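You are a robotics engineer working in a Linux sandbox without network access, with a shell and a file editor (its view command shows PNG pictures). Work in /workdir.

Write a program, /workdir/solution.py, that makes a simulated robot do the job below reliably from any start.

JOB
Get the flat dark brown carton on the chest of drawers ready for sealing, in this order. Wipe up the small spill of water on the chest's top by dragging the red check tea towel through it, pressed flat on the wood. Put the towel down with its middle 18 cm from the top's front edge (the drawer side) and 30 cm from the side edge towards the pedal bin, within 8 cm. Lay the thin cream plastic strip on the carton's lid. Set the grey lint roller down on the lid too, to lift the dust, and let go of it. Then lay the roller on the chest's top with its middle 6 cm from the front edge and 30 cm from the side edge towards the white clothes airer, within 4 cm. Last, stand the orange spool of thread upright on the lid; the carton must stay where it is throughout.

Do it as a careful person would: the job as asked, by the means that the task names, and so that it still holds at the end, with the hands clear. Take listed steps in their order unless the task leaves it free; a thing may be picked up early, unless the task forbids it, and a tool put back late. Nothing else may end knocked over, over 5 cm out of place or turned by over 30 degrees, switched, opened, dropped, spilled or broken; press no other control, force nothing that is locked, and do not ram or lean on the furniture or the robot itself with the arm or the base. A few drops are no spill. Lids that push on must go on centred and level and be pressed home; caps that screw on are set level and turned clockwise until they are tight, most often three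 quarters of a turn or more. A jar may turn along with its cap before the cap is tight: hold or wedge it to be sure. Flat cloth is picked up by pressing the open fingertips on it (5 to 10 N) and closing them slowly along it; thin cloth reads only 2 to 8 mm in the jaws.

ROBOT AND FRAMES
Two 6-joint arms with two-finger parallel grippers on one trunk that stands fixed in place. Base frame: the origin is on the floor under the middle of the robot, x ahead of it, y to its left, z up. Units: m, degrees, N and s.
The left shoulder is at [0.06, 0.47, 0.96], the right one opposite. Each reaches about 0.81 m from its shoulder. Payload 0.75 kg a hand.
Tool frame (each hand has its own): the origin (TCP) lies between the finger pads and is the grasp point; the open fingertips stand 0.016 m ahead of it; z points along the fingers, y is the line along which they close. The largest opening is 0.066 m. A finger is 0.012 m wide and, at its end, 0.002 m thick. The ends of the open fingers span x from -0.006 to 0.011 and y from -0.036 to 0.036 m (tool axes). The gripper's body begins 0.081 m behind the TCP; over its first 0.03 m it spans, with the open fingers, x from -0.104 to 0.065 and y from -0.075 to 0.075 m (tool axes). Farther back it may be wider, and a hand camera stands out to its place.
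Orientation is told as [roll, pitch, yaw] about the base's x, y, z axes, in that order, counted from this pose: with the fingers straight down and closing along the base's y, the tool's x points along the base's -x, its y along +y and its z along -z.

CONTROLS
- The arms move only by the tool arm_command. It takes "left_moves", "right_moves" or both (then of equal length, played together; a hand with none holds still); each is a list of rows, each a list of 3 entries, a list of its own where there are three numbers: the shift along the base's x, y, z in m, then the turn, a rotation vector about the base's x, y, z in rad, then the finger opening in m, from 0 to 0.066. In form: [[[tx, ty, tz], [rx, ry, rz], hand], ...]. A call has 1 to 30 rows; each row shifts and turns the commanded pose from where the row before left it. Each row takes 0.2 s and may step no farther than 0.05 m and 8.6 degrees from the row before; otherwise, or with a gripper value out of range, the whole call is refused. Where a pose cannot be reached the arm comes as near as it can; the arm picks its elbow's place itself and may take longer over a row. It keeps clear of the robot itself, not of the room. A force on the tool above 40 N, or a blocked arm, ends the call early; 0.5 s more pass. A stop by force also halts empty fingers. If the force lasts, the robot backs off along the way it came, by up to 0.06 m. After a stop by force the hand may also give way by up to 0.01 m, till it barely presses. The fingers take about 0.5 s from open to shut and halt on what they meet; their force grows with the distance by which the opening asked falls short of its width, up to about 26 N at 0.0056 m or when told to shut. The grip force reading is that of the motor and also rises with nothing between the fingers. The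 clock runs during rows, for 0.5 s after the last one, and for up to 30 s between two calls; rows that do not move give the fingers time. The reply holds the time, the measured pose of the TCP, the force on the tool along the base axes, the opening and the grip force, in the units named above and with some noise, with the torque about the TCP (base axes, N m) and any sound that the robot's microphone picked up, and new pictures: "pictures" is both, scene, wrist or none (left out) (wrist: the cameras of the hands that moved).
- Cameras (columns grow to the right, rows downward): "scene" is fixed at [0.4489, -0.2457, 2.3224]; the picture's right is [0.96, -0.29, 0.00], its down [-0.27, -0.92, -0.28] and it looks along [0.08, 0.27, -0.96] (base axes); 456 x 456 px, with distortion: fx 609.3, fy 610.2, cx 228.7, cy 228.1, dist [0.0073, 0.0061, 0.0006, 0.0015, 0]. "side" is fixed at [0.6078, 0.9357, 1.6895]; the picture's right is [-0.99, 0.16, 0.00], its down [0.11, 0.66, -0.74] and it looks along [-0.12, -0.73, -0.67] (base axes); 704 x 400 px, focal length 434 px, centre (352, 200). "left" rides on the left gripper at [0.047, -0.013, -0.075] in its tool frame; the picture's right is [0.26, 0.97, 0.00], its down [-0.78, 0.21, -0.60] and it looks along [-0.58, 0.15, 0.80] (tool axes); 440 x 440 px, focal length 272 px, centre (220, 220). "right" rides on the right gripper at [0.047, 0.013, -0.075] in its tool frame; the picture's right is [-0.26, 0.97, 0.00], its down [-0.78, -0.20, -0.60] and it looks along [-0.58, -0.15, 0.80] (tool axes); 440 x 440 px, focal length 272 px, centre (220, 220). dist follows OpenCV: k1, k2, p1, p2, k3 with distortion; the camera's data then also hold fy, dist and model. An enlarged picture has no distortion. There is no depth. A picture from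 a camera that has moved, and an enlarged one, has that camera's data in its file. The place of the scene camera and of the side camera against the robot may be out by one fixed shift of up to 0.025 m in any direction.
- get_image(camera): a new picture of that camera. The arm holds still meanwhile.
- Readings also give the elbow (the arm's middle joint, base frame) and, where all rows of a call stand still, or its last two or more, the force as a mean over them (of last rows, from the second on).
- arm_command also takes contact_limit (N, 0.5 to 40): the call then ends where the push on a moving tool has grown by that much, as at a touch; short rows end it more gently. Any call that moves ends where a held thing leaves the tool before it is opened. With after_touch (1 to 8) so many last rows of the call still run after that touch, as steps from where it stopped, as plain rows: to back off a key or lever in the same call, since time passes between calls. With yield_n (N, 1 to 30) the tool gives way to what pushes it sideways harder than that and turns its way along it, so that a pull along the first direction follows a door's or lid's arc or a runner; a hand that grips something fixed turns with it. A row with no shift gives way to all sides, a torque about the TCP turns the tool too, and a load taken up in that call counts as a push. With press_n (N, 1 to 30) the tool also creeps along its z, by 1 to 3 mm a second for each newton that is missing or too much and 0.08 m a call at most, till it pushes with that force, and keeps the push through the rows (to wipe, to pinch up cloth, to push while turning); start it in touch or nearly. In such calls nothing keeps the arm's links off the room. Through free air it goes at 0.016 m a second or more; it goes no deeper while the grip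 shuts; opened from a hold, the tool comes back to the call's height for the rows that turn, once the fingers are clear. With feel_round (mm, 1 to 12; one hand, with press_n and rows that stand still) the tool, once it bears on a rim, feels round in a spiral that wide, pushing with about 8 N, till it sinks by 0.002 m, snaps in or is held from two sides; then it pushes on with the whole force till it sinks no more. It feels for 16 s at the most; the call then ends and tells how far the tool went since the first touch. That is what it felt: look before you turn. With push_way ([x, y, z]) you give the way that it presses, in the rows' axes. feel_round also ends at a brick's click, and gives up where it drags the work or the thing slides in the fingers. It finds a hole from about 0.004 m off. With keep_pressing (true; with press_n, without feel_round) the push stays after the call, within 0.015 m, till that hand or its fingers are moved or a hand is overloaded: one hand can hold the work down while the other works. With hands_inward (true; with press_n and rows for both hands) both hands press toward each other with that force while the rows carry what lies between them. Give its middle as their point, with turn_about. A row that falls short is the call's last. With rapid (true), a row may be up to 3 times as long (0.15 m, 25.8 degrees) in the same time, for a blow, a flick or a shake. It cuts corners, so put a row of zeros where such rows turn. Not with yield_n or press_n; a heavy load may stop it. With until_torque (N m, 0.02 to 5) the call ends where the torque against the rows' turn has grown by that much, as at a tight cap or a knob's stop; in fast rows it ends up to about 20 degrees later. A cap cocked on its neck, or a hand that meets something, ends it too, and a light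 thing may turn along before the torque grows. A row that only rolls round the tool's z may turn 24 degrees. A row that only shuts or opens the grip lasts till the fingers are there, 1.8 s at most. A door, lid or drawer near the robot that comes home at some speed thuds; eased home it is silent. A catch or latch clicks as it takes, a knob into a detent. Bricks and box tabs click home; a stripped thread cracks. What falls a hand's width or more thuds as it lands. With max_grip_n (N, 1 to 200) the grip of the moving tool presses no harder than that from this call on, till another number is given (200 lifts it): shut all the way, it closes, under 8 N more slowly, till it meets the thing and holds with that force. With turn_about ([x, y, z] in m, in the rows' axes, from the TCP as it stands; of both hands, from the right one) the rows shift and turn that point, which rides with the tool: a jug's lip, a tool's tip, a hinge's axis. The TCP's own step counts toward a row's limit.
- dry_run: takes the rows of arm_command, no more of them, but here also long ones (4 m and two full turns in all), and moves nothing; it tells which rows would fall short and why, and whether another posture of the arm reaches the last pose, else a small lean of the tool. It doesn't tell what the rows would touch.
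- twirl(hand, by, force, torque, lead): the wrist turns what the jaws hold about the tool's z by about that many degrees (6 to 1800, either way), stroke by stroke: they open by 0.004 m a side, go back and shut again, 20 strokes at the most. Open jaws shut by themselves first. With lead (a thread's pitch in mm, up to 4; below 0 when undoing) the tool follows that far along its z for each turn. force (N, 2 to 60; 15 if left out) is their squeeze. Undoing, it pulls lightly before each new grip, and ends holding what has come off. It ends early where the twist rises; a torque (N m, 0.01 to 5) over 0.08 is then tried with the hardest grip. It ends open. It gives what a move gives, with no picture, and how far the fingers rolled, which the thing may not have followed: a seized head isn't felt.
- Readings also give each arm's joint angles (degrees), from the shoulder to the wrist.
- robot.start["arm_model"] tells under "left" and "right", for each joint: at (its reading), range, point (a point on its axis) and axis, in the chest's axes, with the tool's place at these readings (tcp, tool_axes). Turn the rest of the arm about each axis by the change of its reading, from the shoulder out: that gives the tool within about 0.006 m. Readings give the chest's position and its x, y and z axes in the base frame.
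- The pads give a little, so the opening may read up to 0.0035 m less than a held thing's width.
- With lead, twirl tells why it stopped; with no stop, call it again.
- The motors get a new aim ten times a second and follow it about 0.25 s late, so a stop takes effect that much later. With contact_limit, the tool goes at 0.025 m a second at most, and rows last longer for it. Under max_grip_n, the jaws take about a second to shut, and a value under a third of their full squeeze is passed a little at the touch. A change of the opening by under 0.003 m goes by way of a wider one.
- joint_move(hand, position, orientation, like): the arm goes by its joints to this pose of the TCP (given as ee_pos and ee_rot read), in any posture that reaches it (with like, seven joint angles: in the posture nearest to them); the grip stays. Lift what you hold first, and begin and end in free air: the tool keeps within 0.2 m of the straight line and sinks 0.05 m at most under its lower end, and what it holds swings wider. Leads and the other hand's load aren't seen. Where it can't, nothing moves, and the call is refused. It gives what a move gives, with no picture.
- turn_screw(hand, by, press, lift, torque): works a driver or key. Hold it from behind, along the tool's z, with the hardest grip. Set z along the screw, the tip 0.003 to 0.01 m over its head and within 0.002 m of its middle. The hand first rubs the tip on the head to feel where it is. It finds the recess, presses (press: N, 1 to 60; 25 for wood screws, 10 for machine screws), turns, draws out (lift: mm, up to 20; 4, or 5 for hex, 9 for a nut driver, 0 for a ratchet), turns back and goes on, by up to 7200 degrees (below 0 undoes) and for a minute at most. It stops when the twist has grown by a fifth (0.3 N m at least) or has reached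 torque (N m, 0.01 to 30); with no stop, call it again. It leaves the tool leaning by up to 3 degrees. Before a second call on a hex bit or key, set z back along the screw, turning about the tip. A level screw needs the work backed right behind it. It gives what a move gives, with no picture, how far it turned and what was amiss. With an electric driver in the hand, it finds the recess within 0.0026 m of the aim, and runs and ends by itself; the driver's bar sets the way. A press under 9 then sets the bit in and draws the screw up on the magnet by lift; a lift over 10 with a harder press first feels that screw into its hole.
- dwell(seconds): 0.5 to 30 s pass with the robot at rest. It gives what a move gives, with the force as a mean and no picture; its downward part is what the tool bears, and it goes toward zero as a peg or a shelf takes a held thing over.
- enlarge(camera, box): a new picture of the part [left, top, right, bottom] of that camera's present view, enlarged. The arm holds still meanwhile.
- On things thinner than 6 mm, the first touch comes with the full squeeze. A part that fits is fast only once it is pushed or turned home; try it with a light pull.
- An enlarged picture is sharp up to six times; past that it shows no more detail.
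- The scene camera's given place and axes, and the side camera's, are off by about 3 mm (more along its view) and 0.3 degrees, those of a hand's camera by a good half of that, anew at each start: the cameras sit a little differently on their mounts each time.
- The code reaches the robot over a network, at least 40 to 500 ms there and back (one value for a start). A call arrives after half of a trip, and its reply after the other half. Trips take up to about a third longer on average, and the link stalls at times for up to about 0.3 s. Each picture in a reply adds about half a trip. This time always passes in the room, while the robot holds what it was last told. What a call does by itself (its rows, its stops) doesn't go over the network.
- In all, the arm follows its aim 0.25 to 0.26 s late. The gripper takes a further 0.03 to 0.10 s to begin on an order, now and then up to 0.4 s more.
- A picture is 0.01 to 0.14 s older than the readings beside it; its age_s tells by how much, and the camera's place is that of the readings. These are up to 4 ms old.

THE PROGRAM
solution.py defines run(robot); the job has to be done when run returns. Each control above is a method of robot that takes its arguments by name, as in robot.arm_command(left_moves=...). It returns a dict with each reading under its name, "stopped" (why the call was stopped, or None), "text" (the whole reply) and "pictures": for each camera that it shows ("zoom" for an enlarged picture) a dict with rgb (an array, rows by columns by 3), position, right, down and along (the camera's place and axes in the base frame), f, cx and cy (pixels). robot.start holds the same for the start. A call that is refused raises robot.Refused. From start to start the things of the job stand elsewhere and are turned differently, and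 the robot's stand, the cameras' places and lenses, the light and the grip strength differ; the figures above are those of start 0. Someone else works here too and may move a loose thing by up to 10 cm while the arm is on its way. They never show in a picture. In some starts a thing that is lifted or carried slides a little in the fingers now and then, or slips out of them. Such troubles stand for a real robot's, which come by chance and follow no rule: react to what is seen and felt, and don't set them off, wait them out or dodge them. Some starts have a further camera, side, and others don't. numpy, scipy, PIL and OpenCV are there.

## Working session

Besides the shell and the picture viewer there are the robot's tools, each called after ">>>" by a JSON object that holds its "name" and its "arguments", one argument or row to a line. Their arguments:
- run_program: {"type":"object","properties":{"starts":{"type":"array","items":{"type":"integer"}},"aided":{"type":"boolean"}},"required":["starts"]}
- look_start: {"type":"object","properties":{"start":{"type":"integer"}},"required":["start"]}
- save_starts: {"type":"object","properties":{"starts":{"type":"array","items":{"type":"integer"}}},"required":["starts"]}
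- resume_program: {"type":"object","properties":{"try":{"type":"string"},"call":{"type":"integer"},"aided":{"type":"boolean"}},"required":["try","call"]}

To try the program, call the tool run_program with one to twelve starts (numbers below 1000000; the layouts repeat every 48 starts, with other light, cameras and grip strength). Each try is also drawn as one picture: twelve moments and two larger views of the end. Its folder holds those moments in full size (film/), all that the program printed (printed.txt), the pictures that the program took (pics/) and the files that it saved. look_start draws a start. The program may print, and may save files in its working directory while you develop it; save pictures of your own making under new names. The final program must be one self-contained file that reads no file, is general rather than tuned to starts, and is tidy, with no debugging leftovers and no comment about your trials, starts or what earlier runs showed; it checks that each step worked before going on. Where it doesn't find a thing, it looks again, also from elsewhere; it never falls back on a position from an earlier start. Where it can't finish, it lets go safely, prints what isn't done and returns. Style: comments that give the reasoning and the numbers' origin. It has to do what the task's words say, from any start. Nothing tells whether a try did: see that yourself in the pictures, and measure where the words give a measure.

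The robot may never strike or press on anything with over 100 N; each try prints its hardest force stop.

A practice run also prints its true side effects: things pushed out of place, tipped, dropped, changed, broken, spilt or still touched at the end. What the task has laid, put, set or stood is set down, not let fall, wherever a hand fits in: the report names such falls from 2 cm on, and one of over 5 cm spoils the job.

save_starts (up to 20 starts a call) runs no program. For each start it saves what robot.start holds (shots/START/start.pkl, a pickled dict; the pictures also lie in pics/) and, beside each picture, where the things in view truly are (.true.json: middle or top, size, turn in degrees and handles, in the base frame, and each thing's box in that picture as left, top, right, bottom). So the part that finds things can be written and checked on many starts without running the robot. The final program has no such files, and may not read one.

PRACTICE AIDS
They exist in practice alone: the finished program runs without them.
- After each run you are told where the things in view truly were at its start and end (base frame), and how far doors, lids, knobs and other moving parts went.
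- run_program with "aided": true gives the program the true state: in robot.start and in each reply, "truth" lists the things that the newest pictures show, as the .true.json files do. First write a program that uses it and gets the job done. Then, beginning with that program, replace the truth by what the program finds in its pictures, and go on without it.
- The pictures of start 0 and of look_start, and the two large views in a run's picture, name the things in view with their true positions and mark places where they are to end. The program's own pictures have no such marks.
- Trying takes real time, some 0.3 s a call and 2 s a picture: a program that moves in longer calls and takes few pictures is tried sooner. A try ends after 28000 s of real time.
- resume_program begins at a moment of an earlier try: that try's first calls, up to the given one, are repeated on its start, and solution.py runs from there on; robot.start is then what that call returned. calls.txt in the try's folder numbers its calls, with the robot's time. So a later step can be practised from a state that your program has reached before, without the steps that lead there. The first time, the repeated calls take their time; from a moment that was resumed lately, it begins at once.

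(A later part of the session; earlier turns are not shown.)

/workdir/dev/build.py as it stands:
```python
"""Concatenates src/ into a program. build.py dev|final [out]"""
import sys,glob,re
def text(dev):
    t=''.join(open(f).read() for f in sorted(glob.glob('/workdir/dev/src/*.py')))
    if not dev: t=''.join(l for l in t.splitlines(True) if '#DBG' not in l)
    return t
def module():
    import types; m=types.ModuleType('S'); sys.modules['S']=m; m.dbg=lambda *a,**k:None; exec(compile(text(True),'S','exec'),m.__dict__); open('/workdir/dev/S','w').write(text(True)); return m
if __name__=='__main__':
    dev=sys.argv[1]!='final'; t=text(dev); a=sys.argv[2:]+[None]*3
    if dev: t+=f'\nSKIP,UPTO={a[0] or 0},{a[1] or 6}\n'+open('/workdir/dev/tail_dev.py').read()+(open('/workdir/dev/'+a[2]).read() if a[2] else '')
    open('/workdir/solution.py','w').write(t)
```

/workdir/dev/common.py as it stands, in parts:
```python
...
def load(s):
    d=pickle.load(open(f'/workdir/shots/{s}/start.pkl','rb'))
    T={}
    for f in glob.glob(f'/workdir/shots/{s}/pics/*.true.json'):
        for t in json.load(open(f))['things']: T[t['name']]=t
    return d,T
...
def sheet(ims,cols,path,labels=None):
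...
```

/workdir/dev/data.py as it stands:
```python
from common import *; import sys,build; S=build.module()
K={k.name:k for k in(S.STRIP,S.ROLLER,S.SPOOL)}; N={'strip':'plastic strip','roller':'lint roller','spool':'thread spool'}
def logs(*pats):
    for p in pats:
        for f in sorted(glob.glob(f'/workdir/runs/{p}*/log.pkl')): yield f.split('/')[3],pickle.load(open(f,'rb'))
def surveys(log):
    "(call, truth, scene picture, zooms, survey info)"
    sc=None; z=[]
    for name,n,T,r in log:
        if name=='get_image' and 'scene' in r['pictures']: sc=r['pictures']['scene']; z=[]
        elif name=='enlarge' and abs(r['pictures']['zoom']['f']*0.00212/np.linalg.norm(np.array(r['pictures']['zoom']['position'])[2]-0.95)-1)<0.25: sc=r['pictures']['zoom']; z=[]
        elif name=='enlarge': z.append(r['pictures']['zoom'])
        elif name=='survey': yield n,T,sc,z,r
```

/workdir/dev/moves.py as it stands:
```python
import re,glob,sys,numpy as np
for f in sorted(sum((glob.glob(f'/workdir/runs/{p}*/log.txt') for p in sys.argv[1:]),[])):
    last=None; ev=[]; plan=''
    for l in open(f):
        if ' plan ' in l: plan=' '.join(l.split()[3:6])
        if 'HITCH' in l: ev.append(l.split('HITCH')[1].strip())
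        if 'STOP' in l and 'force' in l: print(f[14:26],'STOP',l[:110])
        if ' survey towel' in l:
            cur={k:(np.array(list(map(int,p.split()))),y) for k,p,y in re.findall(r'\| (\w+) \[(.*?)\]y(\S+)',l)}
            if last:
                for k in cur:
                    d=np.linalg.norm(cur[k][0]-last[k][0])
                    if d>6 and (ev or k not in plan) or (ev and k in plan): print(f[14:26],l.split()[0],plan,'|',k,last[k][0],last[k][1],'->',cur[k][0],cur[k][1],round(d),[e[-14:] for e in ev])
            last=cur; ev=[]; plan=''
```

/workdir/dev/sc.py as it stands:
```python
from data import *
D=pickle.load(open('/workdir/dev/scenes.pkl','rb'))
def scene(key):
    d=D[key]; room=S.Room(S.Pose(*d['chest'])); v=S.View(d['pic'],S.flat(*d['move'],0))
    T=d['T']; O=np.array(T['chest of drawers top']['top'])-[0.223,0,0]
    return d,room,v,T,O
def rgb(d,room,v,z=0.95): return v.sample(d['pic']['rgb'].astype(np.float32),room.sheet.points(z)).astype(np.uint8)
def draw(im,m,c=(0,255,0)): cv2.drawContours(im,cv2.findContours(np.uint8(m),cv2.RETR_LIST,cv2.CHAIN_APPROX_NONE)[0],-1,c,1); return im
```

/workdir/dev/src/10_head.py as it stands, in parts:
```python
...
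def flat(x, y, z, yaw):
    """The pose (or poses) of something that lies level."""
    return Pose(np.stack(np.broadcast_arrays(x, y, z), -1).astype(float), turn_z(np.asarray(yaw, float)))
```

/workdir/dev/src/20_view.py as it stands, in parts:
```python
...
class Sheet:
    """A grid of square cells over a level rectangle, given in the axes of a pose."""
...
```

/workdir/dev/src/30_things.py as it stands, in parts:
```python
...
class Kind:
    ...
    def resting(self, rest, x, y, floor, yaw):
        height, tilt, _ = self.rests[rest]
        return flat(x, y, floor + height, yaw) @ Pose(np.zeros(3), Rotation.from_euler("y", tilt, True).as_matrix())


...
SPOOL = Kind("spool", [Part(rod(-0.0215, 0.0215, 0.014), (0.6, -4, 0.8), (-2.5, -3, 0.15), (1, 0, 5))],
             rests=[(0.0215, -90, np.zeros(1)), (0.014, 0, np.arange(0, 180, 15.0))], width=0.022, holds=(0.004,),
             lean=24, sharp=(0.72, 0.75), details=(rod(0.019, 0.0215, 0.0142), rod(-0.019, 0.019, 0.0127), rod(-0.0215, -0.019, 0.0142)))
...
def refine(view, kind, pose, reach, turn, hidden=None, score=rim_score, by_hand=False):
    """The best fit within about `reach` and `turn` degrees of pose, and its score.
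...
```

View /workdir/v/t.png

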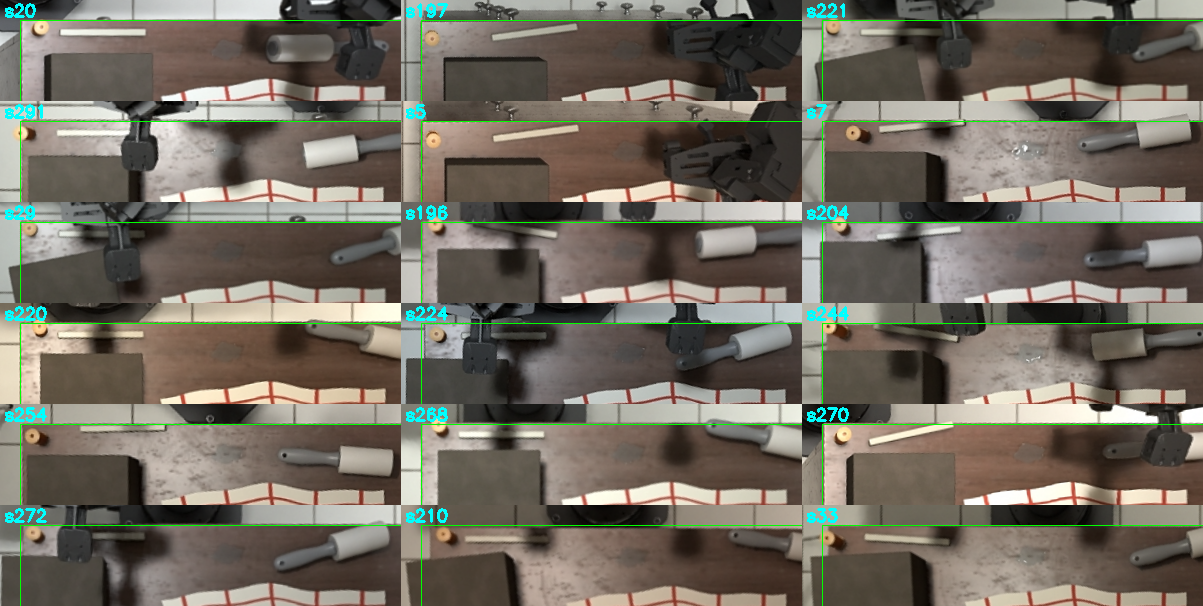

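```bash
cd /workdir/dev; python - <<'EOF'
from sc import *
ims=[];L=[]; R=[]
for k in D:
    if k[0]!='s': continue
    d,room,v,T,O=scene(k); sh=room.chest.p-O; c=T['brown carton']
    p,s=S.refine(v,S.BOX,S.flat(*(c['centre']+sh),c['yaw']),0.021,1); e=(p.p-sh-c['centre'])*1000
    t=T['thread spool']; q,s2=S.refine(v,S.SPOOL,S.SPOOL.resting(0,*(t['centre']+sh)[:2],0.95,0),0.021,0); e2=(q.p-sh-t['centre'])*1000
    R.append((abs(e[1])+abs(e[0]),k,e[:2].round(),e2[:2].round(),(d['move']*1000).round()[2]))
R.sort(key=lambda r:-r[0])
for r in R[:12]: print(*r[1:])
for r in R[:6]:
    k=r[1]; d,room,v,T,O=scene(k); room.sheet=S.Sheet(room.chest,(-0.04,-0.46),(0.49,0.46),0.0023); im=np.clip(rgb(d,room,v)*1.3,0,255).astype(np.uint8)
    m=(np.abs(room.sheet.flat-(0.223,0))<S.CHEST/2).all(-1); m2=draw(im.copy(),m); im[::4]=m2[::4]; ims.append(im); L.append(k)
sheet(ims,3,'../v/t.png',L)
EOF
```

```text
s210 [ 8. 18.] [ 5. 11.] -17.0
s35 [-16.   7.] [5. 5.] -6.0
s33 [ 1. 11.] [0. 6.] -7.0
s8 [5. 5.] [2. 0.] -6.0
s271 [3. 7.] [-3. -4.] -6.0
s12 [0. 9.] [ -5. -13.] -12.0
s262 [-7. -2.] [ 2. -4.] 9.0
s3 [1. 7.] [-9.  1.] -3.0
s244 [1. 7.] [2. 3.] -2.0
s252 [1. 7.] [0. 3.] -3.0
s208 [-6. -1.] [ 1. -5.] 9.0
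s264 [-6. -1.] [ 1. -2.] 8.0
```

View /workdir/v/t.png

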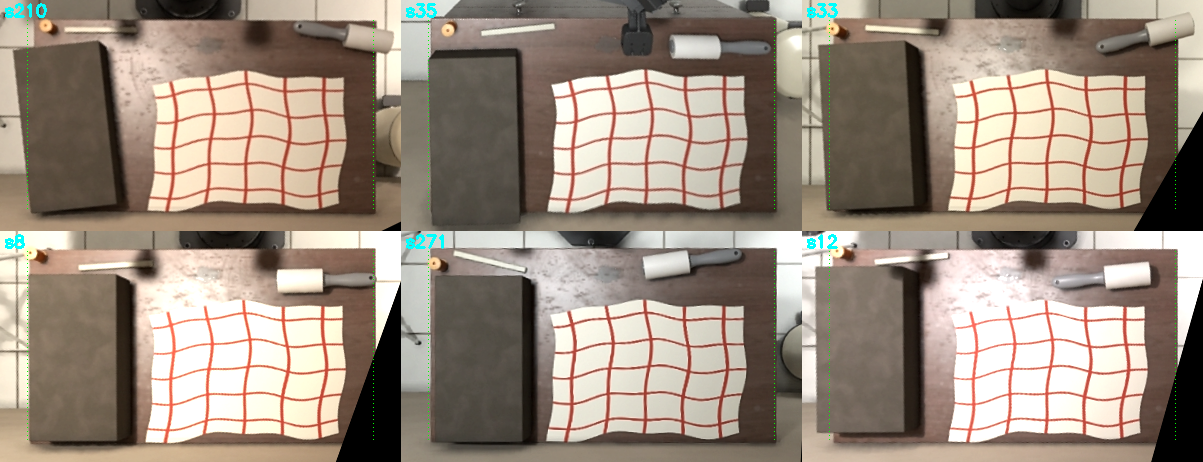

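```bash
cd /workdir/dev; python build.py dev && timeout 500 python fake.py 223; grep -e spill -e " left " /tmp/fk/log.txt | head
```

```text
Looking again: the roller is not where it was.
Looking again: the spool is not where it was.
{} 239
 11   8.7   sight left [-0. -0. -0.] [-2 0 -2] 0.98
 14   9.8   sight left [-0.  0. -0.] [-2 0 -2] 0.98
 17  11.1   sight left [-0.  0. -0.] [-1 1 -2] 0.99
 56  55.1 spill [0.06555779 0.00623116] ('left',) 0.030674709 199
 56  55.1 drag left [179 -63]y-30t40r0.54 [66 10]y-55t15r0.50 [66 30]y-57t15r0.49 [66 -19]y-53t20r0.50 [66 15]y-56t15r0.50 [148 8]y-42t30r0.51
 79  87.8 left 0.030674709 1.0 0.0
 79  87.8 again wipe up the spill
 79  87.8 drag left [236 101]y-10t35r0.53 [166 99]y-10t20r0.52
124 140.4 plan roller left RELAY c32 g66 x35 t9 l8 r0.45/0.47 >[110 260 25] y-120
133 148.4 plan roller left  c12 g66 x49 t25 l16 r0.48/0.55 >[45 -95 25] y50
```

>>> {"name": "run_program", "arguments": {
  "starts": [172,243,219,210,223,289,291,220,268,204,221,254],
  "aided": true
}}

```text
start 172: the program ran to its end; ended at 288 s after 192 calls; force stops 0; side effects: none; picture: runs/035_start172/film.png
truly, at the start (base frame, m): red check tea towel middle [0.632, 0.302, 0.951]; chest of drawers top top [0.573, 0.2, 0.95], turned -90.0 degrees; plastic strip middle [0.375, -0.04, 0.956], turned 90.0 degrees; brown carton middle [0.6, -0.06, 0.987], turned 180.0 degrees; lint roller middle [0.383, 0.465, 0.976], turned 78.0 degrees; thread spool middle [0.365, -0.158, 0.971], turned -82.0 degrees; top chest drawer middle [0.506, 0.2, 0.81], slid to 0.0 (shut 0.0, open 0.343)
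truly, at the end (base frame, m): red check tea towel middle [0.558, 0.304, 0.955]; chest of drawers top top [0.573, 0.2, 0.95], turned -90.0 degrees; plastic strip middle [0.583, -0.048, 1.031], turned 135.0 degrees; brown carton middle [0.6, -0.06, 0.987], turned -180.0 degrees; lint roller middle [0.399, 0.096, 0.976], turned 81.0 degrees; thread spool middle [0.482, -0.085, 1.046], turned -52.0 degrees
truly, parts that move: top chest drawer slides from 0 (shut) to 343 (open) mm: 0 at the start, 0 to 0 on the way, 0 at the end; second chest drawer slides from 0 (shut) to 343 (open) mm: 0 at the start, 0 to 0 on the way, 0 at the end
All done.

start 243: the program ran to its end; ended at 237 s after 178 calls; force stops 0; side effects: none; picture: runs/035_start243/film.png
truly, at the start (base frame, m): red check tea towel middle [0.582, -0.148, 0.951]; chest of drawers top top [0.523, -0.25, 0.95], turned -90.0 degrees; plastic strip middle [0.325, -0.49, 0.956], turned 90.0 degrees; brown carton middle [0.55, -0.51, 0.987], turned -180.0 degrees; lint roller middle [0.352, 0.024, 0.976], turned -81.0 degrees; thread spool middle [0.327, -0.633, 0.971], turned 23.0 degrees; top chest drawer middle [0.456, -0.25, 0.81], slid to 0.0 (shut 0.0, open 0.343)
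truly, at the end (base frame, m): red check tea towel middle [0.503, -0.145, 0.954]; chest of drawers top top [0.523, -0.25, 0.95], turned -90.0 degrees; plastic strip middle [0.477, -0.45, 1.031], turned -180.0 degrees; brown carton middle [0.55, -0.509, 0.987], turned 180.0 degrees; lint roller middle [0.356, -0.357, 0.976], turned 70.0 degrees; thread spool middle [0.535, -0.524, 1.046], turned -38.0 degrees
truly, parts that move: top chest drawer slides from 0 (shut) to 343 (open) mm: 0 at the start, 0 to 0 on the way, 0 at the end; second chest drawer slides from 0 (shut) to 343 (open) mm: 0 at the start, 0 to 0 on the way, 0 at the end
All done.

start 219: the program ran to its end; ended at 295 s after 202 calls; force stops 0; side effects: lint roller was dropped, not set down; lint roller was let fall 5 cm into its place; picture: runs/035_start219/film.png
truly, at the start (base frame, m): red check tea towel middle [0.632, -0.198, 0.951]; chest of drawers top top [0.573, -0.3, 0.95], turned -90.0 degrees; plastic strip middle [0.375, -0.54, 0.956], turned 90.0 degrees; brown carton middle [0.6, -0.56, 0.987], turned 180.0 degrees; lint roller middle [0.393, -0.002, 0.976], turned 112.0 degrees; thread spool middle [0.382, -0.684, 0.971], turned 120.0 degrees; top chest drawer middle [0.506, -0.3, 0.81], slid to 0.0 (shut 0.0, open 0.343)
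truly, at the end (base frame, m): red check tea towel middle [0.561, -0.187, 0.953]; chest of drawers top top [0.573, -0.3, 0.95], turned -90.0 degrees; plastic strip middle [0.568, -0.62, 1.031], turned 0.0 degrees; brown carton middle [0.6, -0.56, 0.987], turned -180.0 degrees; lint roller middle [0.405, -0.403, 0.976], turned 0.0 degrees; thread spool middle [0.541, -0.544, 1.046], turned 61.0 degrees
truly, parts that move: top chest drawer slides from 0 (shut) to 343 (open) mm: 0 at the start, 0 to 0 on the way, 0 at the end; second chest drawer slides from 0 (shut) to 343 (open) mm: 0 at the start, 0 to 0 on the way, 0 at the end
Looking again: the roller is not in the hand.
All done.

start 210: the program ran to its end; ended at 400 s after 234 calls; force stops 0; side effects: none; picture: runs/035_start210/film.png
truly, at the start (base frame, m): red check tea towel middle [0.632, 0.202, 0.951]; chest of drawers top top [0.573, 0.1, 0.95], turned -90.0 degrees; plastic strip middle [0.375, -0.14, 0.956], turned 90.0 degrees; brown carton middle [0.601, -0.202, 0.987], turned 7.0 degrees; lint roller middle [0.386, 0.413, 0.976], turned 80.0 degrees; thread spool middle [0.373, -0.256, 0.971], turned -90.0 degrees; top chest drawer middle [0.506, 0.1, 0.81], slid to 0.0 (shut 0.0, open 0.343)
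truly, at the end (base frame, m): red check tea towel middle [0.55, 0.193, 0.954]; chest of drawers top top [0.573, 0.1, 0.95], turned -90.0 degrees; plastic strip middle [0.583, -0.195, 1.031], turned 66.0 degrees; brown carton middle [0.601, -0.201, 0.987], turned 7.0 degrees; lint roller middle [0.398, 0.007, 0.976], turned -90.0 degrees; thread spool middle [0.486, -0.238, 1.046], turned -68.0 degrees
truly, parts that move: top chest drawer slides from 0 (shut) to 343 (open) mm: 0 at the start, 0 to 0 on the way, 0 at the end; second chest drawer slides from 0 (shut) to 343 (open) mm: 0 at the start, 0 to 0 on the way, 0 at the end
Looking again: the spool is not where it was.
All done.

start 223: the program ran to its end; ended at 325 s after 233 calls; force stops 0; side effects: none; picture: runs/035_start223/film.png
truly, at the start (base frame, m): red check tea towel middle [0.682, 0.252, 0.951]; chest of drawers top top [0.623, 0.15, 0.95], turned -90.0 degrees; plastic strip middle [0.431, -0.108, 0.956], turned 77.0 degrees; brown carton middle [0.65, -0.11, 0.987], turned -180.0 degrees; lint roller middle [0.432, 0.353, 0.976], turned -81.0 degrees; thread spool middle [0.44, -0.22, 0.971], turned 90.0 degrees; top chest drawer middle [0.556, 0.15, 0.81], slid to 0.0 (shut 0.0, open 0.343)
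truly, at the end (base frame, m): red check tea towel middle [0.623, 0.266, 0.953]; chest of drawers top top [0.623, 0.15, 0.95], turned -90.0 degrees; plastic strip middle [0.558, -0.138, 1.031], turned 30.0 degrees; brown carton middle [0.65, -0.11, 0.987], turned 180.0 degrees; lint roller middle [0.447, 0.062, 0.976], turned -109.0 degrees; thread spool middle [0.528, -0.077, 1.046], turned 90.0 degrees
truly, parts that move: top chest drawer slides from 0 (shut) to 343 (open) mm: 0 at the start, 0 to 0 on the way, 0 at the end; second chest drawer slides from 0 (shut) to 343 (open) mm: 0 at the start, 0 to 0 on the way, 0 at the end
Looking again: the strip is not in the hand.
All done.

start 289: the program ran to its end; ended at 251 s after 211 calls; force stops 0; side effects: none; picture: runs/035_start289/film.png
truly, at the start (base frame, m): red check tea towel middle [0.632, 0.202, 0.951]; chest of drawers top top [0.573, 0.1, 0.95], turned -90.0 degrees; plastic strip middle [0.375, -0.163, 0.956], turned 79.0 degrees; brown carton middle [0.6, -0.16, 0.987], turned -180.0 degrees; lint roller middle [0.428, 0.349, 0.976], turned -91.0 degrees; thread spool middle [0.436, -0.285, 0.971], turned 14.0 degrees; top chest drawer middle [0.506, 0.1, 0.81], slid to 0.0 (shut 0.0, open 0.343)
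truly, at the end (base frame, m): red check tea towel middle [0.567, 0.199, 0.954]; chest of drawers top top [0.573, 0.1, 0.95], turned -90.0 degrees; plastic strip middle [0.525, -0.115, 1.031], turned 14.0 degrees; brown carton middle [0.6, -0.16, 0.987], turned -180.0 degrees; lint roller middle [0.394, -0.001, 0.976], turned 20.0 degrees; thread spool middle [0.483, -0.187, 1.046], turned -48.0 degrees
truly, parts that move: top chest drawer slides from 0 (shut) to 343 (open) mm: 0 at the start, 0 to 0 on the way, 0 at the end; second chest drawer slides from 0 (shut) to 343 (open) mm: 0 at the start, 0 to 0 on the way, 0 at the end
All done.

start 291: the program ran to its end; ended at 323 s after 214 calls; force stops 0; side effects: none; picture: runs/035_start291/film.png
truly, at the start (base frame, m): red check tea towel middle [0.582, -0.148, 0.951]; chest of drawers top top [0.523, -0.25, 0.95], turned -90.0 degrees; plastic strip middle [0.325, -0.49, 0.956], turned 90.0 degrees; brown carton middle [0.55, -0.51, 0.987], turned 180.0 degrees; lint roller middle [0.352, 0.024, 0.976], turned -81.0 degrees; thread spool middle [0.327, -0.633, 0.971], turned 23.0 degrees; top chest drawer middle [0.456, -0.25, 0.81], slid to 0.0 (shut 0.0, open 0.343)
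truly, at the end (base frame, m): red check tea towel middle [0.506, -0.141, 0.954]; chest of drawers top top [0.523, -0.25, 0.95], turned -90.0 degrees; plastic strip middle [0.478, -0.447, 1.031], turned -180.0 degrees; brown carton middle [0.55, -0.51, 0.987], turned 180.0 degrees; lint roller middle [0.351, -0.352, 0.976], turned 80.0 degrees; thread spool middle [0.534, -0.507, 1.046], turned -38.0 degrees
truly, parts that move: top chest drawer slides from 0 (shut) to 343 (open) mm: 0 at the start, 0 to 0 on the way, 0 at the end; second chest drawer slides from 0 (shut) to 343 (open) mm: 0 at the start, 0 to 0 on the way, 0 at the end
All done.

start 220: the program ran to its end; ended at 231 s after 192 calls; force stops 1, the hardest at 40 N; side effects: none; picture: runs/035_start220/film.png
truly, at the start (base frame, m): red check tea towel middle [0.632, 0.302, 0.951]; chest of drawers top top [0.573, 0.2, 0.95], turned -90.0 degrees; plastic strip middle [0.375, -0.04, 0.956], turned 90.0 degrees; brown carton middle [0.6, -0.06, 0.987], turned 180.0 degrees; lint roller middle [0.383, 0.465, 0.976], turned 78.0 degrees; thread spool middle [0.365, -0.158, 0.971], turned -82.0 degrees; top chest drawer middle [0.506, 0.2, 0.81], slid to 0.0 (shut 0.0, open 0.343)
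truly, at the end (base frame, m): red check tea towel middle [0.552, 0.295, 0.954]; chest of drawers top top [0.573, 0.2, 0.95], turned -90.0 degrees; plastic strip middle [0.575, -0.048, 1.031], turned 134.0 degrees; brown carton middle [0.6, -0.06, 0.987], turned -180.0 degrees; lint roller middle [0.402, 0.1, 0.976], turned 82.0 degrees; thread spool middle [0.478, -0.087, 1.046], turned -53.0 degrees
truly, parts that move: top chest drawer slides from 0 (shut) to 343 (open) mm: 0 at the start, 0 to 0 on the way, 0 at the end; second chest drawer slides from 0 (shut) to 343 (open) mm: 0 at the start, 0 to 0 on the way, 0 at the end
All done.

start 268: the program ran to its end; ended at 229 s after 191 calls; force stops 0; side effects: none; picture: runs/035_start268/film.png
truly, at the start (base frame, m): red check tea towel middle [0.632, 0.302, 0.951]; chest of drawers top top [0.573, 0.2, 0.95], turned -90.0 degrees; plastic strip middle [0.375, -0.04, 0.956], turned 90.0 degrees; brown carton middle [0.6, -0.06, 0.987], turned 180.0 degrees; lint roller middle [0.383, 0.465, 0.976], turned 78.0 degrees; thread spool middle [0.365, -0.158, 0.971], turned -82.0 degrees; top chest drawer middle [0.506, 0.2, 0.81], slid to 0.0 (shut 0.0, open 0.343)
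truly, at the end (base frame, m): red check tea towel middle [0.56, 0.296, 0.955]; chest of drawers top top [0.573, 0.2, 0.95], turned -90.0 degrees; plastic strip middle [0.524, -0.089, 1.031], turned 31.0 degrees; brown carton middle [0.6, -0.059, 0.987], turned 180.0 degrees; lint roller middle [0.407, 0.098, 0.976], turned 2.0 degrees; thread spool middle [0.463, -0.042, 1.046], turned -53.0 degrees
truly, parts that move: top chest drawer slides from 0 (shut) to 343 (open) mm: 0 at the start, 0 to 0 on the way, 0 at the end; second chest drawer slides from 0 (shut) to 343 (open) mm: 0 at the start, 0 to 0 on the way, 0 at the end
All done.

start 204: the program ran to its end; ended at 343 s after 227 calls; force stops 0; side effects: none; picture: runs/035_start204/film.png
truly, at the start (base frame, m): red check tea towel middle [0.632, 0.252, 0.951]; chest of drawers top top [0.573, 0.15, 0.95], turned -90.0 degrees; plastic strip middle [0.373, -0.061, 0.956], turned 95.0 degrees; brown carton middle [0.582, -0.144, 0.987], turned 0.0 degrees; lint roller middle [0.42, 0.375, 0.976], turned 96.0 degrees; thread spool middle [0.363, -0.211, 0.971], turned -49.0 degrees; top chest drawer middle [0.506, 0.15, 0.81], slid to 0.0 (shut 0.0, open 0.343)
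truly, at the end (base frame, m): red check tea towel middle [0.552, 0.244, 0.953]; chest of drawers top top [0.573, 0.15, 0.95], turned -90.0 degrees; plastic strip middle [0.534, -0.127, 1.031], turned 135.0 degrees; brown carton middle [0.582, -0.144, 0.987], turned 0.0 degrees; lint roller middle [0.402, 0.043, 0.976], turned -20.0 degrees; thread spool middle [0.484, -0.172, 1.046], turned -34.0 degrees
truly, parts that move: top chest drawer slides from 0 (shut) to 343 (open) mm: 0 at the start, 0 to 0 on the way, 0 at the end; second chest drawer slides from 0 (shut) to 343 (open) mm: 0 at the start, 0 to 0 on the way, 0 at the end
All done.

start 221: the program ran to its end; ended at 296 s after 215 calls; force stops 0; side effects: none; picture: runs/035_start221/film.png
truly, at the start (base frame, m): red check tea towel middle [0.582, 0.152, 0.951]; chest of drawers top top [0.523, 0.05, 0.95], turned -90.0 degrees; plastic strip middle [0.325, -0.19, 0.956], turned 90.0 degrees; brown carton middle [0.548, -0.238, 0.987], turned -169.0 degrees; lint roller middle [0.343, 0.362, 0.976], turned 106.0 degrees; thread spool middle [0.316, -0.329, 0.971], turned 61.0 degrees; top chest drawer middle [0.456, 0.05, 0.81], slid to 0.0 (shut 0.0, open 0.343)
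truly, at the end (base frame, m): red check tea towel middle [0.511, 0.149, 0.954]; chest of drawers top top [0.523, 0.05, 0.95], turned -90.0 degrees; plastic strip middle [0.57, -0.272, 1.031], turned 41.0 degrees; brown carton middle [0.547, -0.237, 0.987], turned -169.0 degrees; lint roller middle [0.358, -0.06, 0.976], turned 10.0 degrees; thread spool middle [0.52, -0.231, 1.046], turned 57.0 degrees
truly, parts that move: top chest drawer slides from 0 (shut) to 343 (open) mm: 0 at the start, 0 to 0 on the way, 0 at the end; second chest drawer slides from 0 (shut) to 343 (open) mm: 0 at the start, 0 to 0 on the way, 0 at the end
All done.

start 254: the program ran to its end; ended at 300 s after 225 calls; force stops 0; side effects: none; picture: runs/035_start254/film.png
truly, at the start (base frame, m): red check tea towel middle [0.682, 0.252, 0.951]; chest of drawers top top [0.623, 0.15, 0.95], turned -90.0 degrees; plastic strip middle [0.409, -0.045, 0.956], turned 91.0 degrees; brown carton middle [0.65, -0.11, 0.987], turned 180.0 degrees; lint roller middle [0.472, 0.374, 0.976], turned 86.0 degrees; thread spool middle [0.43, -0.209, 0.971], turned -124.0 degrees
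truly, at the end (base frame, m): red check tea towel middle [0.605, 0.245, 0.954]; chest of drawers top top [0.623, 0.15, 0.95], turned -90.0 degrees; plastic strip middle [0.629, -0.128, 1.031], turned 45.0 degrees; brown carton middle [0.65, -0.11, 0.987], turned -180.0 degrees; lint roller middle [0.444, 0.036, 0.976], turned 79.0 degrees; thread spool middle [0.53, -0.139, 1.046], turned -109.0 degrees
truly, parts that move: top chest drawer slides from 0 (shut) to 343 (open) mm: 0 at the start, 0 to 0 on the way, 0 at the end; second chest drawer slides from 0 (shut) to 343 (open) mm: 0 at the start, 0 to 0 on the way, 0 at the end
Looking again: the roller is not in the hand.
All done.
```

```bash
cd /workdir/dev; python moves.py 035 030; echo; grep -h -e "spill \[" -e "[0-9] left " /workdir/runs/035*/log.txt | grep -v -e sight -e drag | awk '{$1="";$2="";print}' | paste - - | cut -c1-130; echo; f=/workdir/runs/035_start219/log.txt; n=$(grep -n LOST $f | head -1 | cut -d: -f1); sed -n "$((n-24)),$((n+14))p" $f | cut -c1-190
```

```text
030_start156 96 strip left RELAY | strip [  23 -211    6] 95.0 -> [  17 -210    6] 94.0 6 ['ot in the hand']
030_start156 179 roller left c25 | roller [ 70 225  26] 96.0 -> [ 80 270  26] 88.0 46 ['ot in the hand']
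030_start163 84 strip right c16 | spool [  15 -375   21] -95.0 -> [  48 -360   21] -93.0 36 []
035_start210 205 spool right c1 | spool [  23 -356   21] -90.0 -> [  43 -314   21] -90.0 47 ['t where it was']
035_start219 143 roller right c2 | roller [ 126 -246  101] 15.0 -> [  97 -100   26] 39.0 167 ['ot in the hand']
035_start220 STOP 123 158.6     mv l 2 [100 -217 127] e[2 -2 24] 2.9d F [9, -10, 7] g 0.0505 r0.560   IN[-33 -6 58]t21y107 STOP 
035_start223 87 strip right c41 | strip [  31 -258    6] 77.0 -> [  27 -262    6] 77.0 6 ['ot in the hand']
035_start254 136 roller left c31 | roller [ 72 224  26] 86.0 -> [146 265  27] 99.0 85 ['ot in the hand']

  spill [0.05886885 0.01269672] () 0.10869487 244	  left 0.0 0.0 0.0
  spill [0.05866932 0.01595219] ('right',) 0.21273854 251	  left 0.0044468115 0.0 0.0
  spill [0.06465909 0.01885606] ('right',) 0.21332555 264	  left 0.0008971745 0.0 0.0
  spill [0.06132576 0.01711364] ('right',) 0.2605795 264	  left 0.0 0.0 0.0
  spill [0.05875397 0.01076984] () 0.12555791 252	  left 0.0 0.0 0.0
  spill [0.05951724 0.01091954] () 0.14378025 261	  left 6.2259966e-07 0.0 0.0
  spill [0.06037066 0.01587645] ('right',) 0.21653491 259	  left 0.000768218 0.0 0.0
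  spill [0.05705155 0.0098488 ] ('right',) 0.2035147 291	  left 0.0 0.0 0.0
  spill [0.06371538 0.01448462] ('right',) 0.21376018 260	  left 0.0047196858 0.0 0.0
  spill [0.05781974 0.01096137] () 0.10709423 233	  left 0.0 0.0 0.0
  spill [0.06121705 0.01336434] ('right',) 0.20433368 258	  left 0.009416252 0.0 0.0
  spill [0.05629831 0.01007458] ('right',) 0.20039508 295	  left 0.0031924418 0.0 0.0

115 173.5     mv r 4 [127 -226 169] e[4 -1 -3] 0.3d F [2, -2, -7] g 0.066 r0.476   IN[32 0 64]t0y15 
116 177.3     mv r 15 [-244 128 209] e[-2 6 9] 1.3d F [1, 2, -7] g 0.066 r0.493    
118 177.3   find roller 0.00/0.93 err[5 11 -0] 0deg tilt0
119 177.3   find spool 0.00/0.88 err[2 9 0] tilt0
120 177.3   find strip 0.00/0.99 err[2 10 0] 0deg tilt0
120 177.3 survey towel [220 133] true [210 112 4]y t carton err[1 7 0] 0deg tilt0 [250 -260 37]y180.0 t0 | strip [218 -320 81]y0.0 t0 | roller [126 -246 101]y15.0 t0 | spool [32 -384 21]y120
120 177.3 done set the roller on the lid
120 177.3 plan roller right  c2 g65 x50 t17 l8 r0.50/0.39 >[55 -100 25] y30
121 183.9     mv r 16 [148 -221 190] e[-4 -4 3] 0.8d F [-14, 3, -9] g 0.066 r0.530   IN[53 -7 79]t0y15 
122 183.9   hover roller 90 0.92  moved [0 -4 -1] err[5 7 -1] 0deg tilt0
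123 186.1     mv r 3 [159 -225 178] e[2 -3 7] 0.8d F [1, -1, 7] g 0.066 r0.528   IN[58 -1 65]t0y15 
124 187.7     mv r 4 [165 -224 143] e[-1 0 -0] 0.3d F [2, 0, 7] g 0.066 r0.511   IN[54 -6 30]t0y15 
125 187.7   hover roller 45 0.83  moved [0 1 0] err[5 8 -1] -0deg tilt0
126 189.7     mv r 3 [172 -226 117] e[-1 -1 0] 0.3d F [2, 0, 7] g 0.066 r0.503   IN[54 -6 4]t0y15 
127 189.7   hover roller 18 0.77  moved [-1 1 -1] err[4 8 -2] -1deg tilt0
128 191.4     mv r 2 [178 -226 99] e[1 0 0] 0.2d F [1, -2, 6] g 0.066 r0.497   IN[55 -7 -15]t0y15 
128 191.4   at off(tool) [-1 0 0] [126 -246 101]y15.0 t0
129 193.4     mv r 5 [178 -225 97]  F [-2, 1, 7] g 0.0494 r0.496   IN[54 -6 -18]t0y16 
130 194.4     mv r 1 [178 -225 97]  F [-3, 0, 7] g 0.0494 r0.495   IN[54 -6 -18]t0y16 
130 194.4   closed 0.0494 [126 -244 101]y16.0 t0
131 196.0     mv r 4 [177 -226 130] e[-0 0 -4] 0.8d F [-16, 2, -10] g 0.0494 r0.516   IN[54 -6 -17]t0y15 
132 197.0     mv r 1 [178 -226 136] e[1 0 -4] 0.3d F [-12, 2, -10] g 0.0494 r0.519   IN[54 -6 -17]t0y16 
133 200.1     mv r 7 [102 -74 136] e[3 1 -3] 0.6d F [-3, -2, -3] g 0.0001 r0.466   IN[45 -5 104]t23y39 STOP stopped in row 7 (right hand): the held thing left the tool; the commanded pose is
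134 200.1   over IN[45 -5 104]t23y39 held [49 -0 -15]
134 200.1   LOST stopped in row 7 (right hand): the held thing left the tool; the commanded pose is now the measured one
134 200.1 HITCH the roller is not in the hand
135 202.3     mv r 4 [102 -74 136]  F [-3, 0, -3] g 0.0087 r0.466   IN[45 -5 104]t23y39 
136 203.9     mv r 3 [101 -75 146] e[-1 -0 -2] 0.2d F [-10, -4, -8] g 0.0087 r0.473   IN[47 -4 114]t23y39 
137 205.3     mv r 3 [102 -75 153] e[-0 -0 3] 0.4d F [-12, -3, -9] g 0.0653 r0.477   IN[50 -2 120]t23y39 
138 206.9     mv r 4 [89 -76 202] e[4 -1 -5] 0.5d F [-5, -2, -10] g 0.0653 r0.507    
139 209.9     mv r 11 [-241 129 205] e[1 7 5] 0.9d F [2, 13, 8] g 0.0653 r0.491    
141 209.9   find roller 0.00/0.79 err[4 9 -1] -0deg tilt23
142 209.9   find spool 0.00/0.84 err[2 10 0] tilt0
143 209.9   find strip 0.00/0.99 err[2 10 0] 0deg tilt0
143 209.9 survey towel [219 133] true [211 113 3]y t carton err[1 7 0] 0deg tilt0 [250 -260 37]y-180.0 t0 | strip [218 -320 81]y0.0 t0 | roller [97 -100 26]y39.0 t23 | spool [32 -384 21]y120
143 209.9 again lay the roller in its place
143 209.9 plan roller right  c2 g65 x20 t17 l16 r0.42/0.42 >[60 -95 25] y0
144 215.9     mv r 10 [69 -58 176] e[-9 -5 -1] 1.4d F [-9, -4, -7] g 0.0653 r0.490    
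145 217.3     mv r 3 [98 -64 117] e[4 1 4] 0.8d F [1, 1, 7] g 0.0653 r0.464   IN[33 -2 93]t23y39 
```

```bash
f=/workdir/runs/035_start219/log.txt; n=$(grep -n LOST $f | head -1 | cut -d: -f1); sed -n "$((n+15)),$((n+42))p" $f | cut -c1-170; cat /workdir/runs/035_start219/printed.txt; grep -n -e "^ *13[2-5]" /workdir/runs/035_start219/calls.txt | cut -c1-300; cd /workdir/dev; python - <<'EOF'
import pickle
log=pickle.load(open('/workdir/runs/035_start219/log.pkl','rb'))
for name,n,T,r in log:
    if name=='over' and n==134: print(r['reply']['text'][:900]); print(T['lint roller'])
EOF
echo; f=/workdir/runs/029_start108/log.txt; n=$(grep -n LOST $f | head -1 | cut -d: -f1); sed -n "$((n-7)),$((n+3))p" $f | cut -c1-190
```

```text
146 217.3   hover roller 90 0.78  moved [-1 1 0] err[3 10 -1] -1deg tilt23
147 219.6     mv r 3 [98 -66 99] e[1 0 0] 0.5d F [0, 0, 6] g 0.0653 r0.454   IN[30 -5 75]t23y39 
148 221.0     mv r 3 [105 -71 71] e[1 -0 1] 0.3d F [1, 1, 6] g 0.0653 r0.442   IN[29 -5 46]t23y39 
149 221.0   hover roller 45 0.76  moved [-1 0 1] err[2 10 0] -1deg tilt23
150 222.9     mv r 3 [109 -75 46] e[-1 -0 1] 0.3d F [1, 1, 6] g 0.0653 r0.430   IN[27 -6 20]t23y39 
151 222.9   hover roller 18 0.73  moved [1 1 -1] err[3 11 -1] -1deg tilt23
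152 224.7     mv r 2 [115 -77 28] e[-0 -0 1] 0.2d F [2, 1, 7] g 0.0653 r0.424   IN[29 -6 1]t23y39 
152 224.7   at off(tool) [0 -0 -1] [97 -100 26]y39.0 t23
153 227.2     mv r 5 [115 -78 25]  F [-2, 1, 4] g 0.0505 r0.424   IN[28 -5 -2]t21y38 
154 228.2     mv r 1 [115 -79 25]  F [-2, 0, 5] g 0.0505 r0.424   IN[28 -5 -2]t21y38 
154 228.2   closed 0.0505 [96 -99 26]y38.0 t21
155 229.8     mv r 4 [115 -79 48] e[-0 -1 -14] 1.9d F [-4, -2, -10] g 0.0505 r0.441   IN[29 -4 -2]t21y38 
156 231.0     mv r 1 [116 -77 64] e[1 0 -3] 0.6d F [6, 1, -8] g 0.0505 r0.447   IN[28 -4 -1]t21y38 
157 233.2     mv r 6 [82 -93 72] e[3 2 6] 2.0d F [15, 3, 0] g 0.0505 r0.446   IN[25 -7 -0]t19y0 
158 233.2   over IN[26 -7 -1]t19y0 held [19 0 -2]
159 234.8     mv r 2 [77 -95 52] e[-2 0 1] 0.2d F [15, 6, 1] g 0.0505 r0.432   IN[25 -7 -1]t21y0 
160 236.0     mv r 2 [78 -95 42] e[-1 1 8] 1.3d F [7, 4, 4] g 0.0505 r0.425   IN[25 -7 -1]t21y0 
161 237.0     mv r 1 [79 -96 38] e[-0 -1 3] 0.7d F [2, 2, 5] g 0.0505 r0.424   IN[25 -7 -1]t21y0 
162 238.0     mv r 1 [79 -96 26] e[0 -1 0] 0.3d F [1, 1, 4] g 0.0505 r0.420   IN[25 -8 -0]t21y0 
162 238.0   down off(tool) [-0 -1 -0] [55 -103 26]y0.0 t21
163 239.8     mv r 4 [79 -97 25]  F [0, 1, 5] g 0.0589 r0.419   IN[24 -7 -2]t18y0 
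164 241.0     mv r 2 [77 -97 29] e[-2 -1 -7] 0.8d F [-8, -3, -6] g 0.0589 r0.422   IN[23 -5 3]t18y0 
165 242.6     mv r 4 [79 -96 35] e[0 1 -3] 0.6d F [-4, -2, -7] g 0.063 r0.427   IN[25 -5 9]t18y0 
166 244.3     mv r 4 [77 -80 92] e[3 -0 -4] 1.0d F [2, 0, -8] g 0.063 r0.462   IN[27 -3 68]t18y0 
167 245.9     mv r 4 [68 -51 198] e[-2 1 11] 1.9d F [-13, -7, -11] g 0.063 r0.530    
168 248.9     mv r 11 [-237 128 198] e[5 6 -2] 0.9d F [3, 12, 8] g 0.0658 r0.487    
170 248.9   find roller 0.00/0.84 err[4 8 -1] 0deg tilt18
171 248.9   find spool 0.00/0.87 err[2 9 0] tilt0
Looking again: the roller is not in the hand.
All done.
132:132 197.0 s arm_command
133:133 200.1 s arm_command
134:134 200.4 s get_image
135:135 202.3 s arm_command
clock: 200.1
left_ee_pos: [0.0999, 0.203, 1.1636]
left_ee_rot: [-1.4, -0.2, -78.2]
left_wrist_force: [0.1, -0.1, -0.1]
left_ft_torque: [-0.01, -0.01, -0.01]
left_finger_gap: 0.0658
left_finger_force: 0.2
left_joint angles: [80.5, -14.0, 0.0, 85.0, 1.5, 108.8, 2.8]
left_elbow: [0.0569, 0.4834, 1.2681]
right_ee_pos: [0.447, -0.3783, 1.0916]
right_ee_rot: [-6.1, -16.7, 33.8]
right_wrist_force: [-3.4, -1.6, -3.1]
right_ft_torque: [0.08, -0.22, -0.01]
right_finger_gap: 0.0001
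right_finger_force: 21.0
right_joint angles: [13.3, -4.2, 0.0, 90.7, 0.1, 75.8, -19.7]
right_elbow: [0.0952, -0.4613, 1.2611]
right joints allow a turn about the tool's z of: [190.0, -150.0]
chest position: [0.0002, 0.0, 0.96]
chest axes: [[1.0, 0.0, 0.0], [0.0, 1.0, 0.0], [0.0, 0.0, 1.0]]
stopped in row 7 (right hand): the held thing left the tool; the commanded pose is now the measured one
{'name': 'lint roller', 'centre': [0.447, -0.4, 0.976], 'size': [0.217, 0.051, 0.051], 'yaw': 39.0, 'tilt': 23, 'foot_top_z': [0.941, 1.011], 'handles': [[0.403, -0.436, 0.975]]}

 80 161.5     mv l 2 [20 -131 18] e[0 -0 -2] 0.1d F [-9, 11, 1] g 0.0537 r0.429   IN[-36 -7 72]t0y95 
 80 161.5   at off(tool) [1 0 1] [23 -211 6]y95.0 t0
 81 163.3     mv l 5 [11 -135 18]  F [4, -6, -1] g 0.022 r0.429   IN[-35 -1 70]t0y99 STOP stopped in row 4 (left hand): the force on the tool passed its limit at 40 N (the readings are from 
 82 164.3     mv l 1 [8 -137 18]  F [-5, 3, 3] g 0.0129 r0.429   IN[-37 -6 70]t4y93 
 82 164.3   closed 0.0129 [8 -215 7]y93.0 t4
 83 165.7     mv l 4 [25 -130 40] e[5 1 -15] 1.8d F [-2, 0, -9] g 0.0128 r0.440   IN[-38 -6 69]t3y97 
 84 167.1     mv l 4 [25 -133 135] e[5 -2 -2] 0.3d F [-1, 0, -8] g 0.0 r0.479   IN[73 -10 114]t2y99 
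 84 167.1   LOST None
 84 167.1 HITCH the strip is not in the hand
 85 168.5     mv l 4 [24 -133 137]  F [3, -2, -4] g 0.006 r0.481   IN[78 -10 117]t0y99 
 86 169.5     mv l 2 [25 -133 146] e[1 -1 -3] 0.3d F [0, 0, -9] g 0.006 r0.486   IN[85 -12 122]t0y99 
```

```bash
cd /workdir/runs; for f in 01[5-9]*/log.txt 02*/log.txt 03*/log.txt; do awk -v r=${f%%/*} '/ plan /{p=$4" "$5" "$6" "$7" "$8" "$9" "$10" "$11; k=0; np++} / closed /{c=$4; k=1; s=""; t0=$2; next} k&&/ mv /{s=s" | "$2-t0"s z"$8" g"; for(i=1;i<=NF;i++) if($i=="g") s=s $(i+1); for(i=1;i<=NF;i++) if($i~/^IN/) s=s" "$i" "$(i+1)" "$(i+2)} / LOST /{print r,"#"np,p,"closed",c,s}' $f; done | cut -c1-330; grep -c " closed " 01[5-9]*/log.txt 02*/log.txt 03*/log.txt | awk -F: '{s+=$2;n++}END{print s,"grasps in",n,"runs"}'; cat /workdir/dev/carries.py
```

```text
016_start20 #2 strip left c6 g54 x52 t45 l0 r0.36/0.53 closed 0.013  | 1.4s z38] g0.0045 IN[-14 -1 57]t0y91
028_start58 #5 spool left c5 g62 x4 t40 l0 r0.53/0.51 closed 0.0082 
028_start62 #1 strip right c31 g54 x-73 t32 l12 r0.44/0.58 closed 0.0 
029_start108 #1 strip left c24 g54 x75 t55 l4 r0.43/0.58 closed 0.0129  | 1.4s z40] g0.0128 IN[-38 -6 69]t3y97 | 2.8s z135] g0.0 IN[73 -10 114]t2y99
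030_start156 #1 strip left RELAY c16 g42 x46 t20 l0 closed 0.0129  | 1.4s z47] g0.0129 IN[-41 -3 31]t1y95 | 2.3s z50] g0.0001 IN[-41 5 60]t0y94 | 3.1s z55] g0.0001 IN[-41 5 66]t0y94
030_start156 #4 roller left c25 g66 x60 t50 l0 r0.39/0.57 closed 0.0505  | 1.2s z50] g0.0505 IN[-39 -1 51]t2y96 | 3.5s z144] g0.0 IN[77 10 92]t19y88
035_start219 #3 roller right c2 g65 x50 t17 l8 r0.50/0.39 closed 0.0494  | 1.6s z130] g0.0494 IN[54 -6 -17]t0y15 | 2.6s z136] g0.0494 IN[54 -6 -17]t0y16 | 5.7s z136] g0.0001 IN[45 -5 104]t23y39
035_start223 #1 strip right c41 g28 x-47 t25 l4 r0.45/0.54 closed 0.0128  | 1.5s z36] g0.0128 IN[-36 2 29]t3y76 | 3.6s z135] g0.0001 IN[22 11 132]t0y77
035_start254 #2 roller left c31 g66 x64 t54 l24 r0.42/0.58 closed 0.0512  | 1.4s z50] g0.0522 IN[24 1 69]t16y84 | 3.1s z143] g0.0427 IN[21 2 70]t7y84
330 grasps in 83 runs
import re,glob,sys
for f in sorted(g for p in sys.argv[1:] for g in glob.glob(f'/workdir/runs/{p}_*/log.txt')):
    L=open(f).read().splitlines(); on=False
    for i,l in enumerate(L):
        if ' plan ' in l: plan=' '.join(x for x in l.split()[3:] if x!='RELAY').split(' >')[0]
        if '  closed' in l: on=True; seq=[]; m=re.search(r'IN\[(.*?)\]t(\d+)',L[i-1]); seq.append(m.group(0)[2:] if m else '?'); gap=l.split()[3]
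        elif on and ' mv ' in l:
            m=re.search(r'IN\[(.*?)\]t(\d+)',l); 
            if m: seq.append(m.group(0)[2:])
        elif on and ('down off' in l or 'LOST' in l):
            on=False; print(f.split('/')[3].replace('start',''),plan,gap,seq[0],seq[-1],f'LOST@{len(seq)-1}' if 'LOST' in l else '')
```

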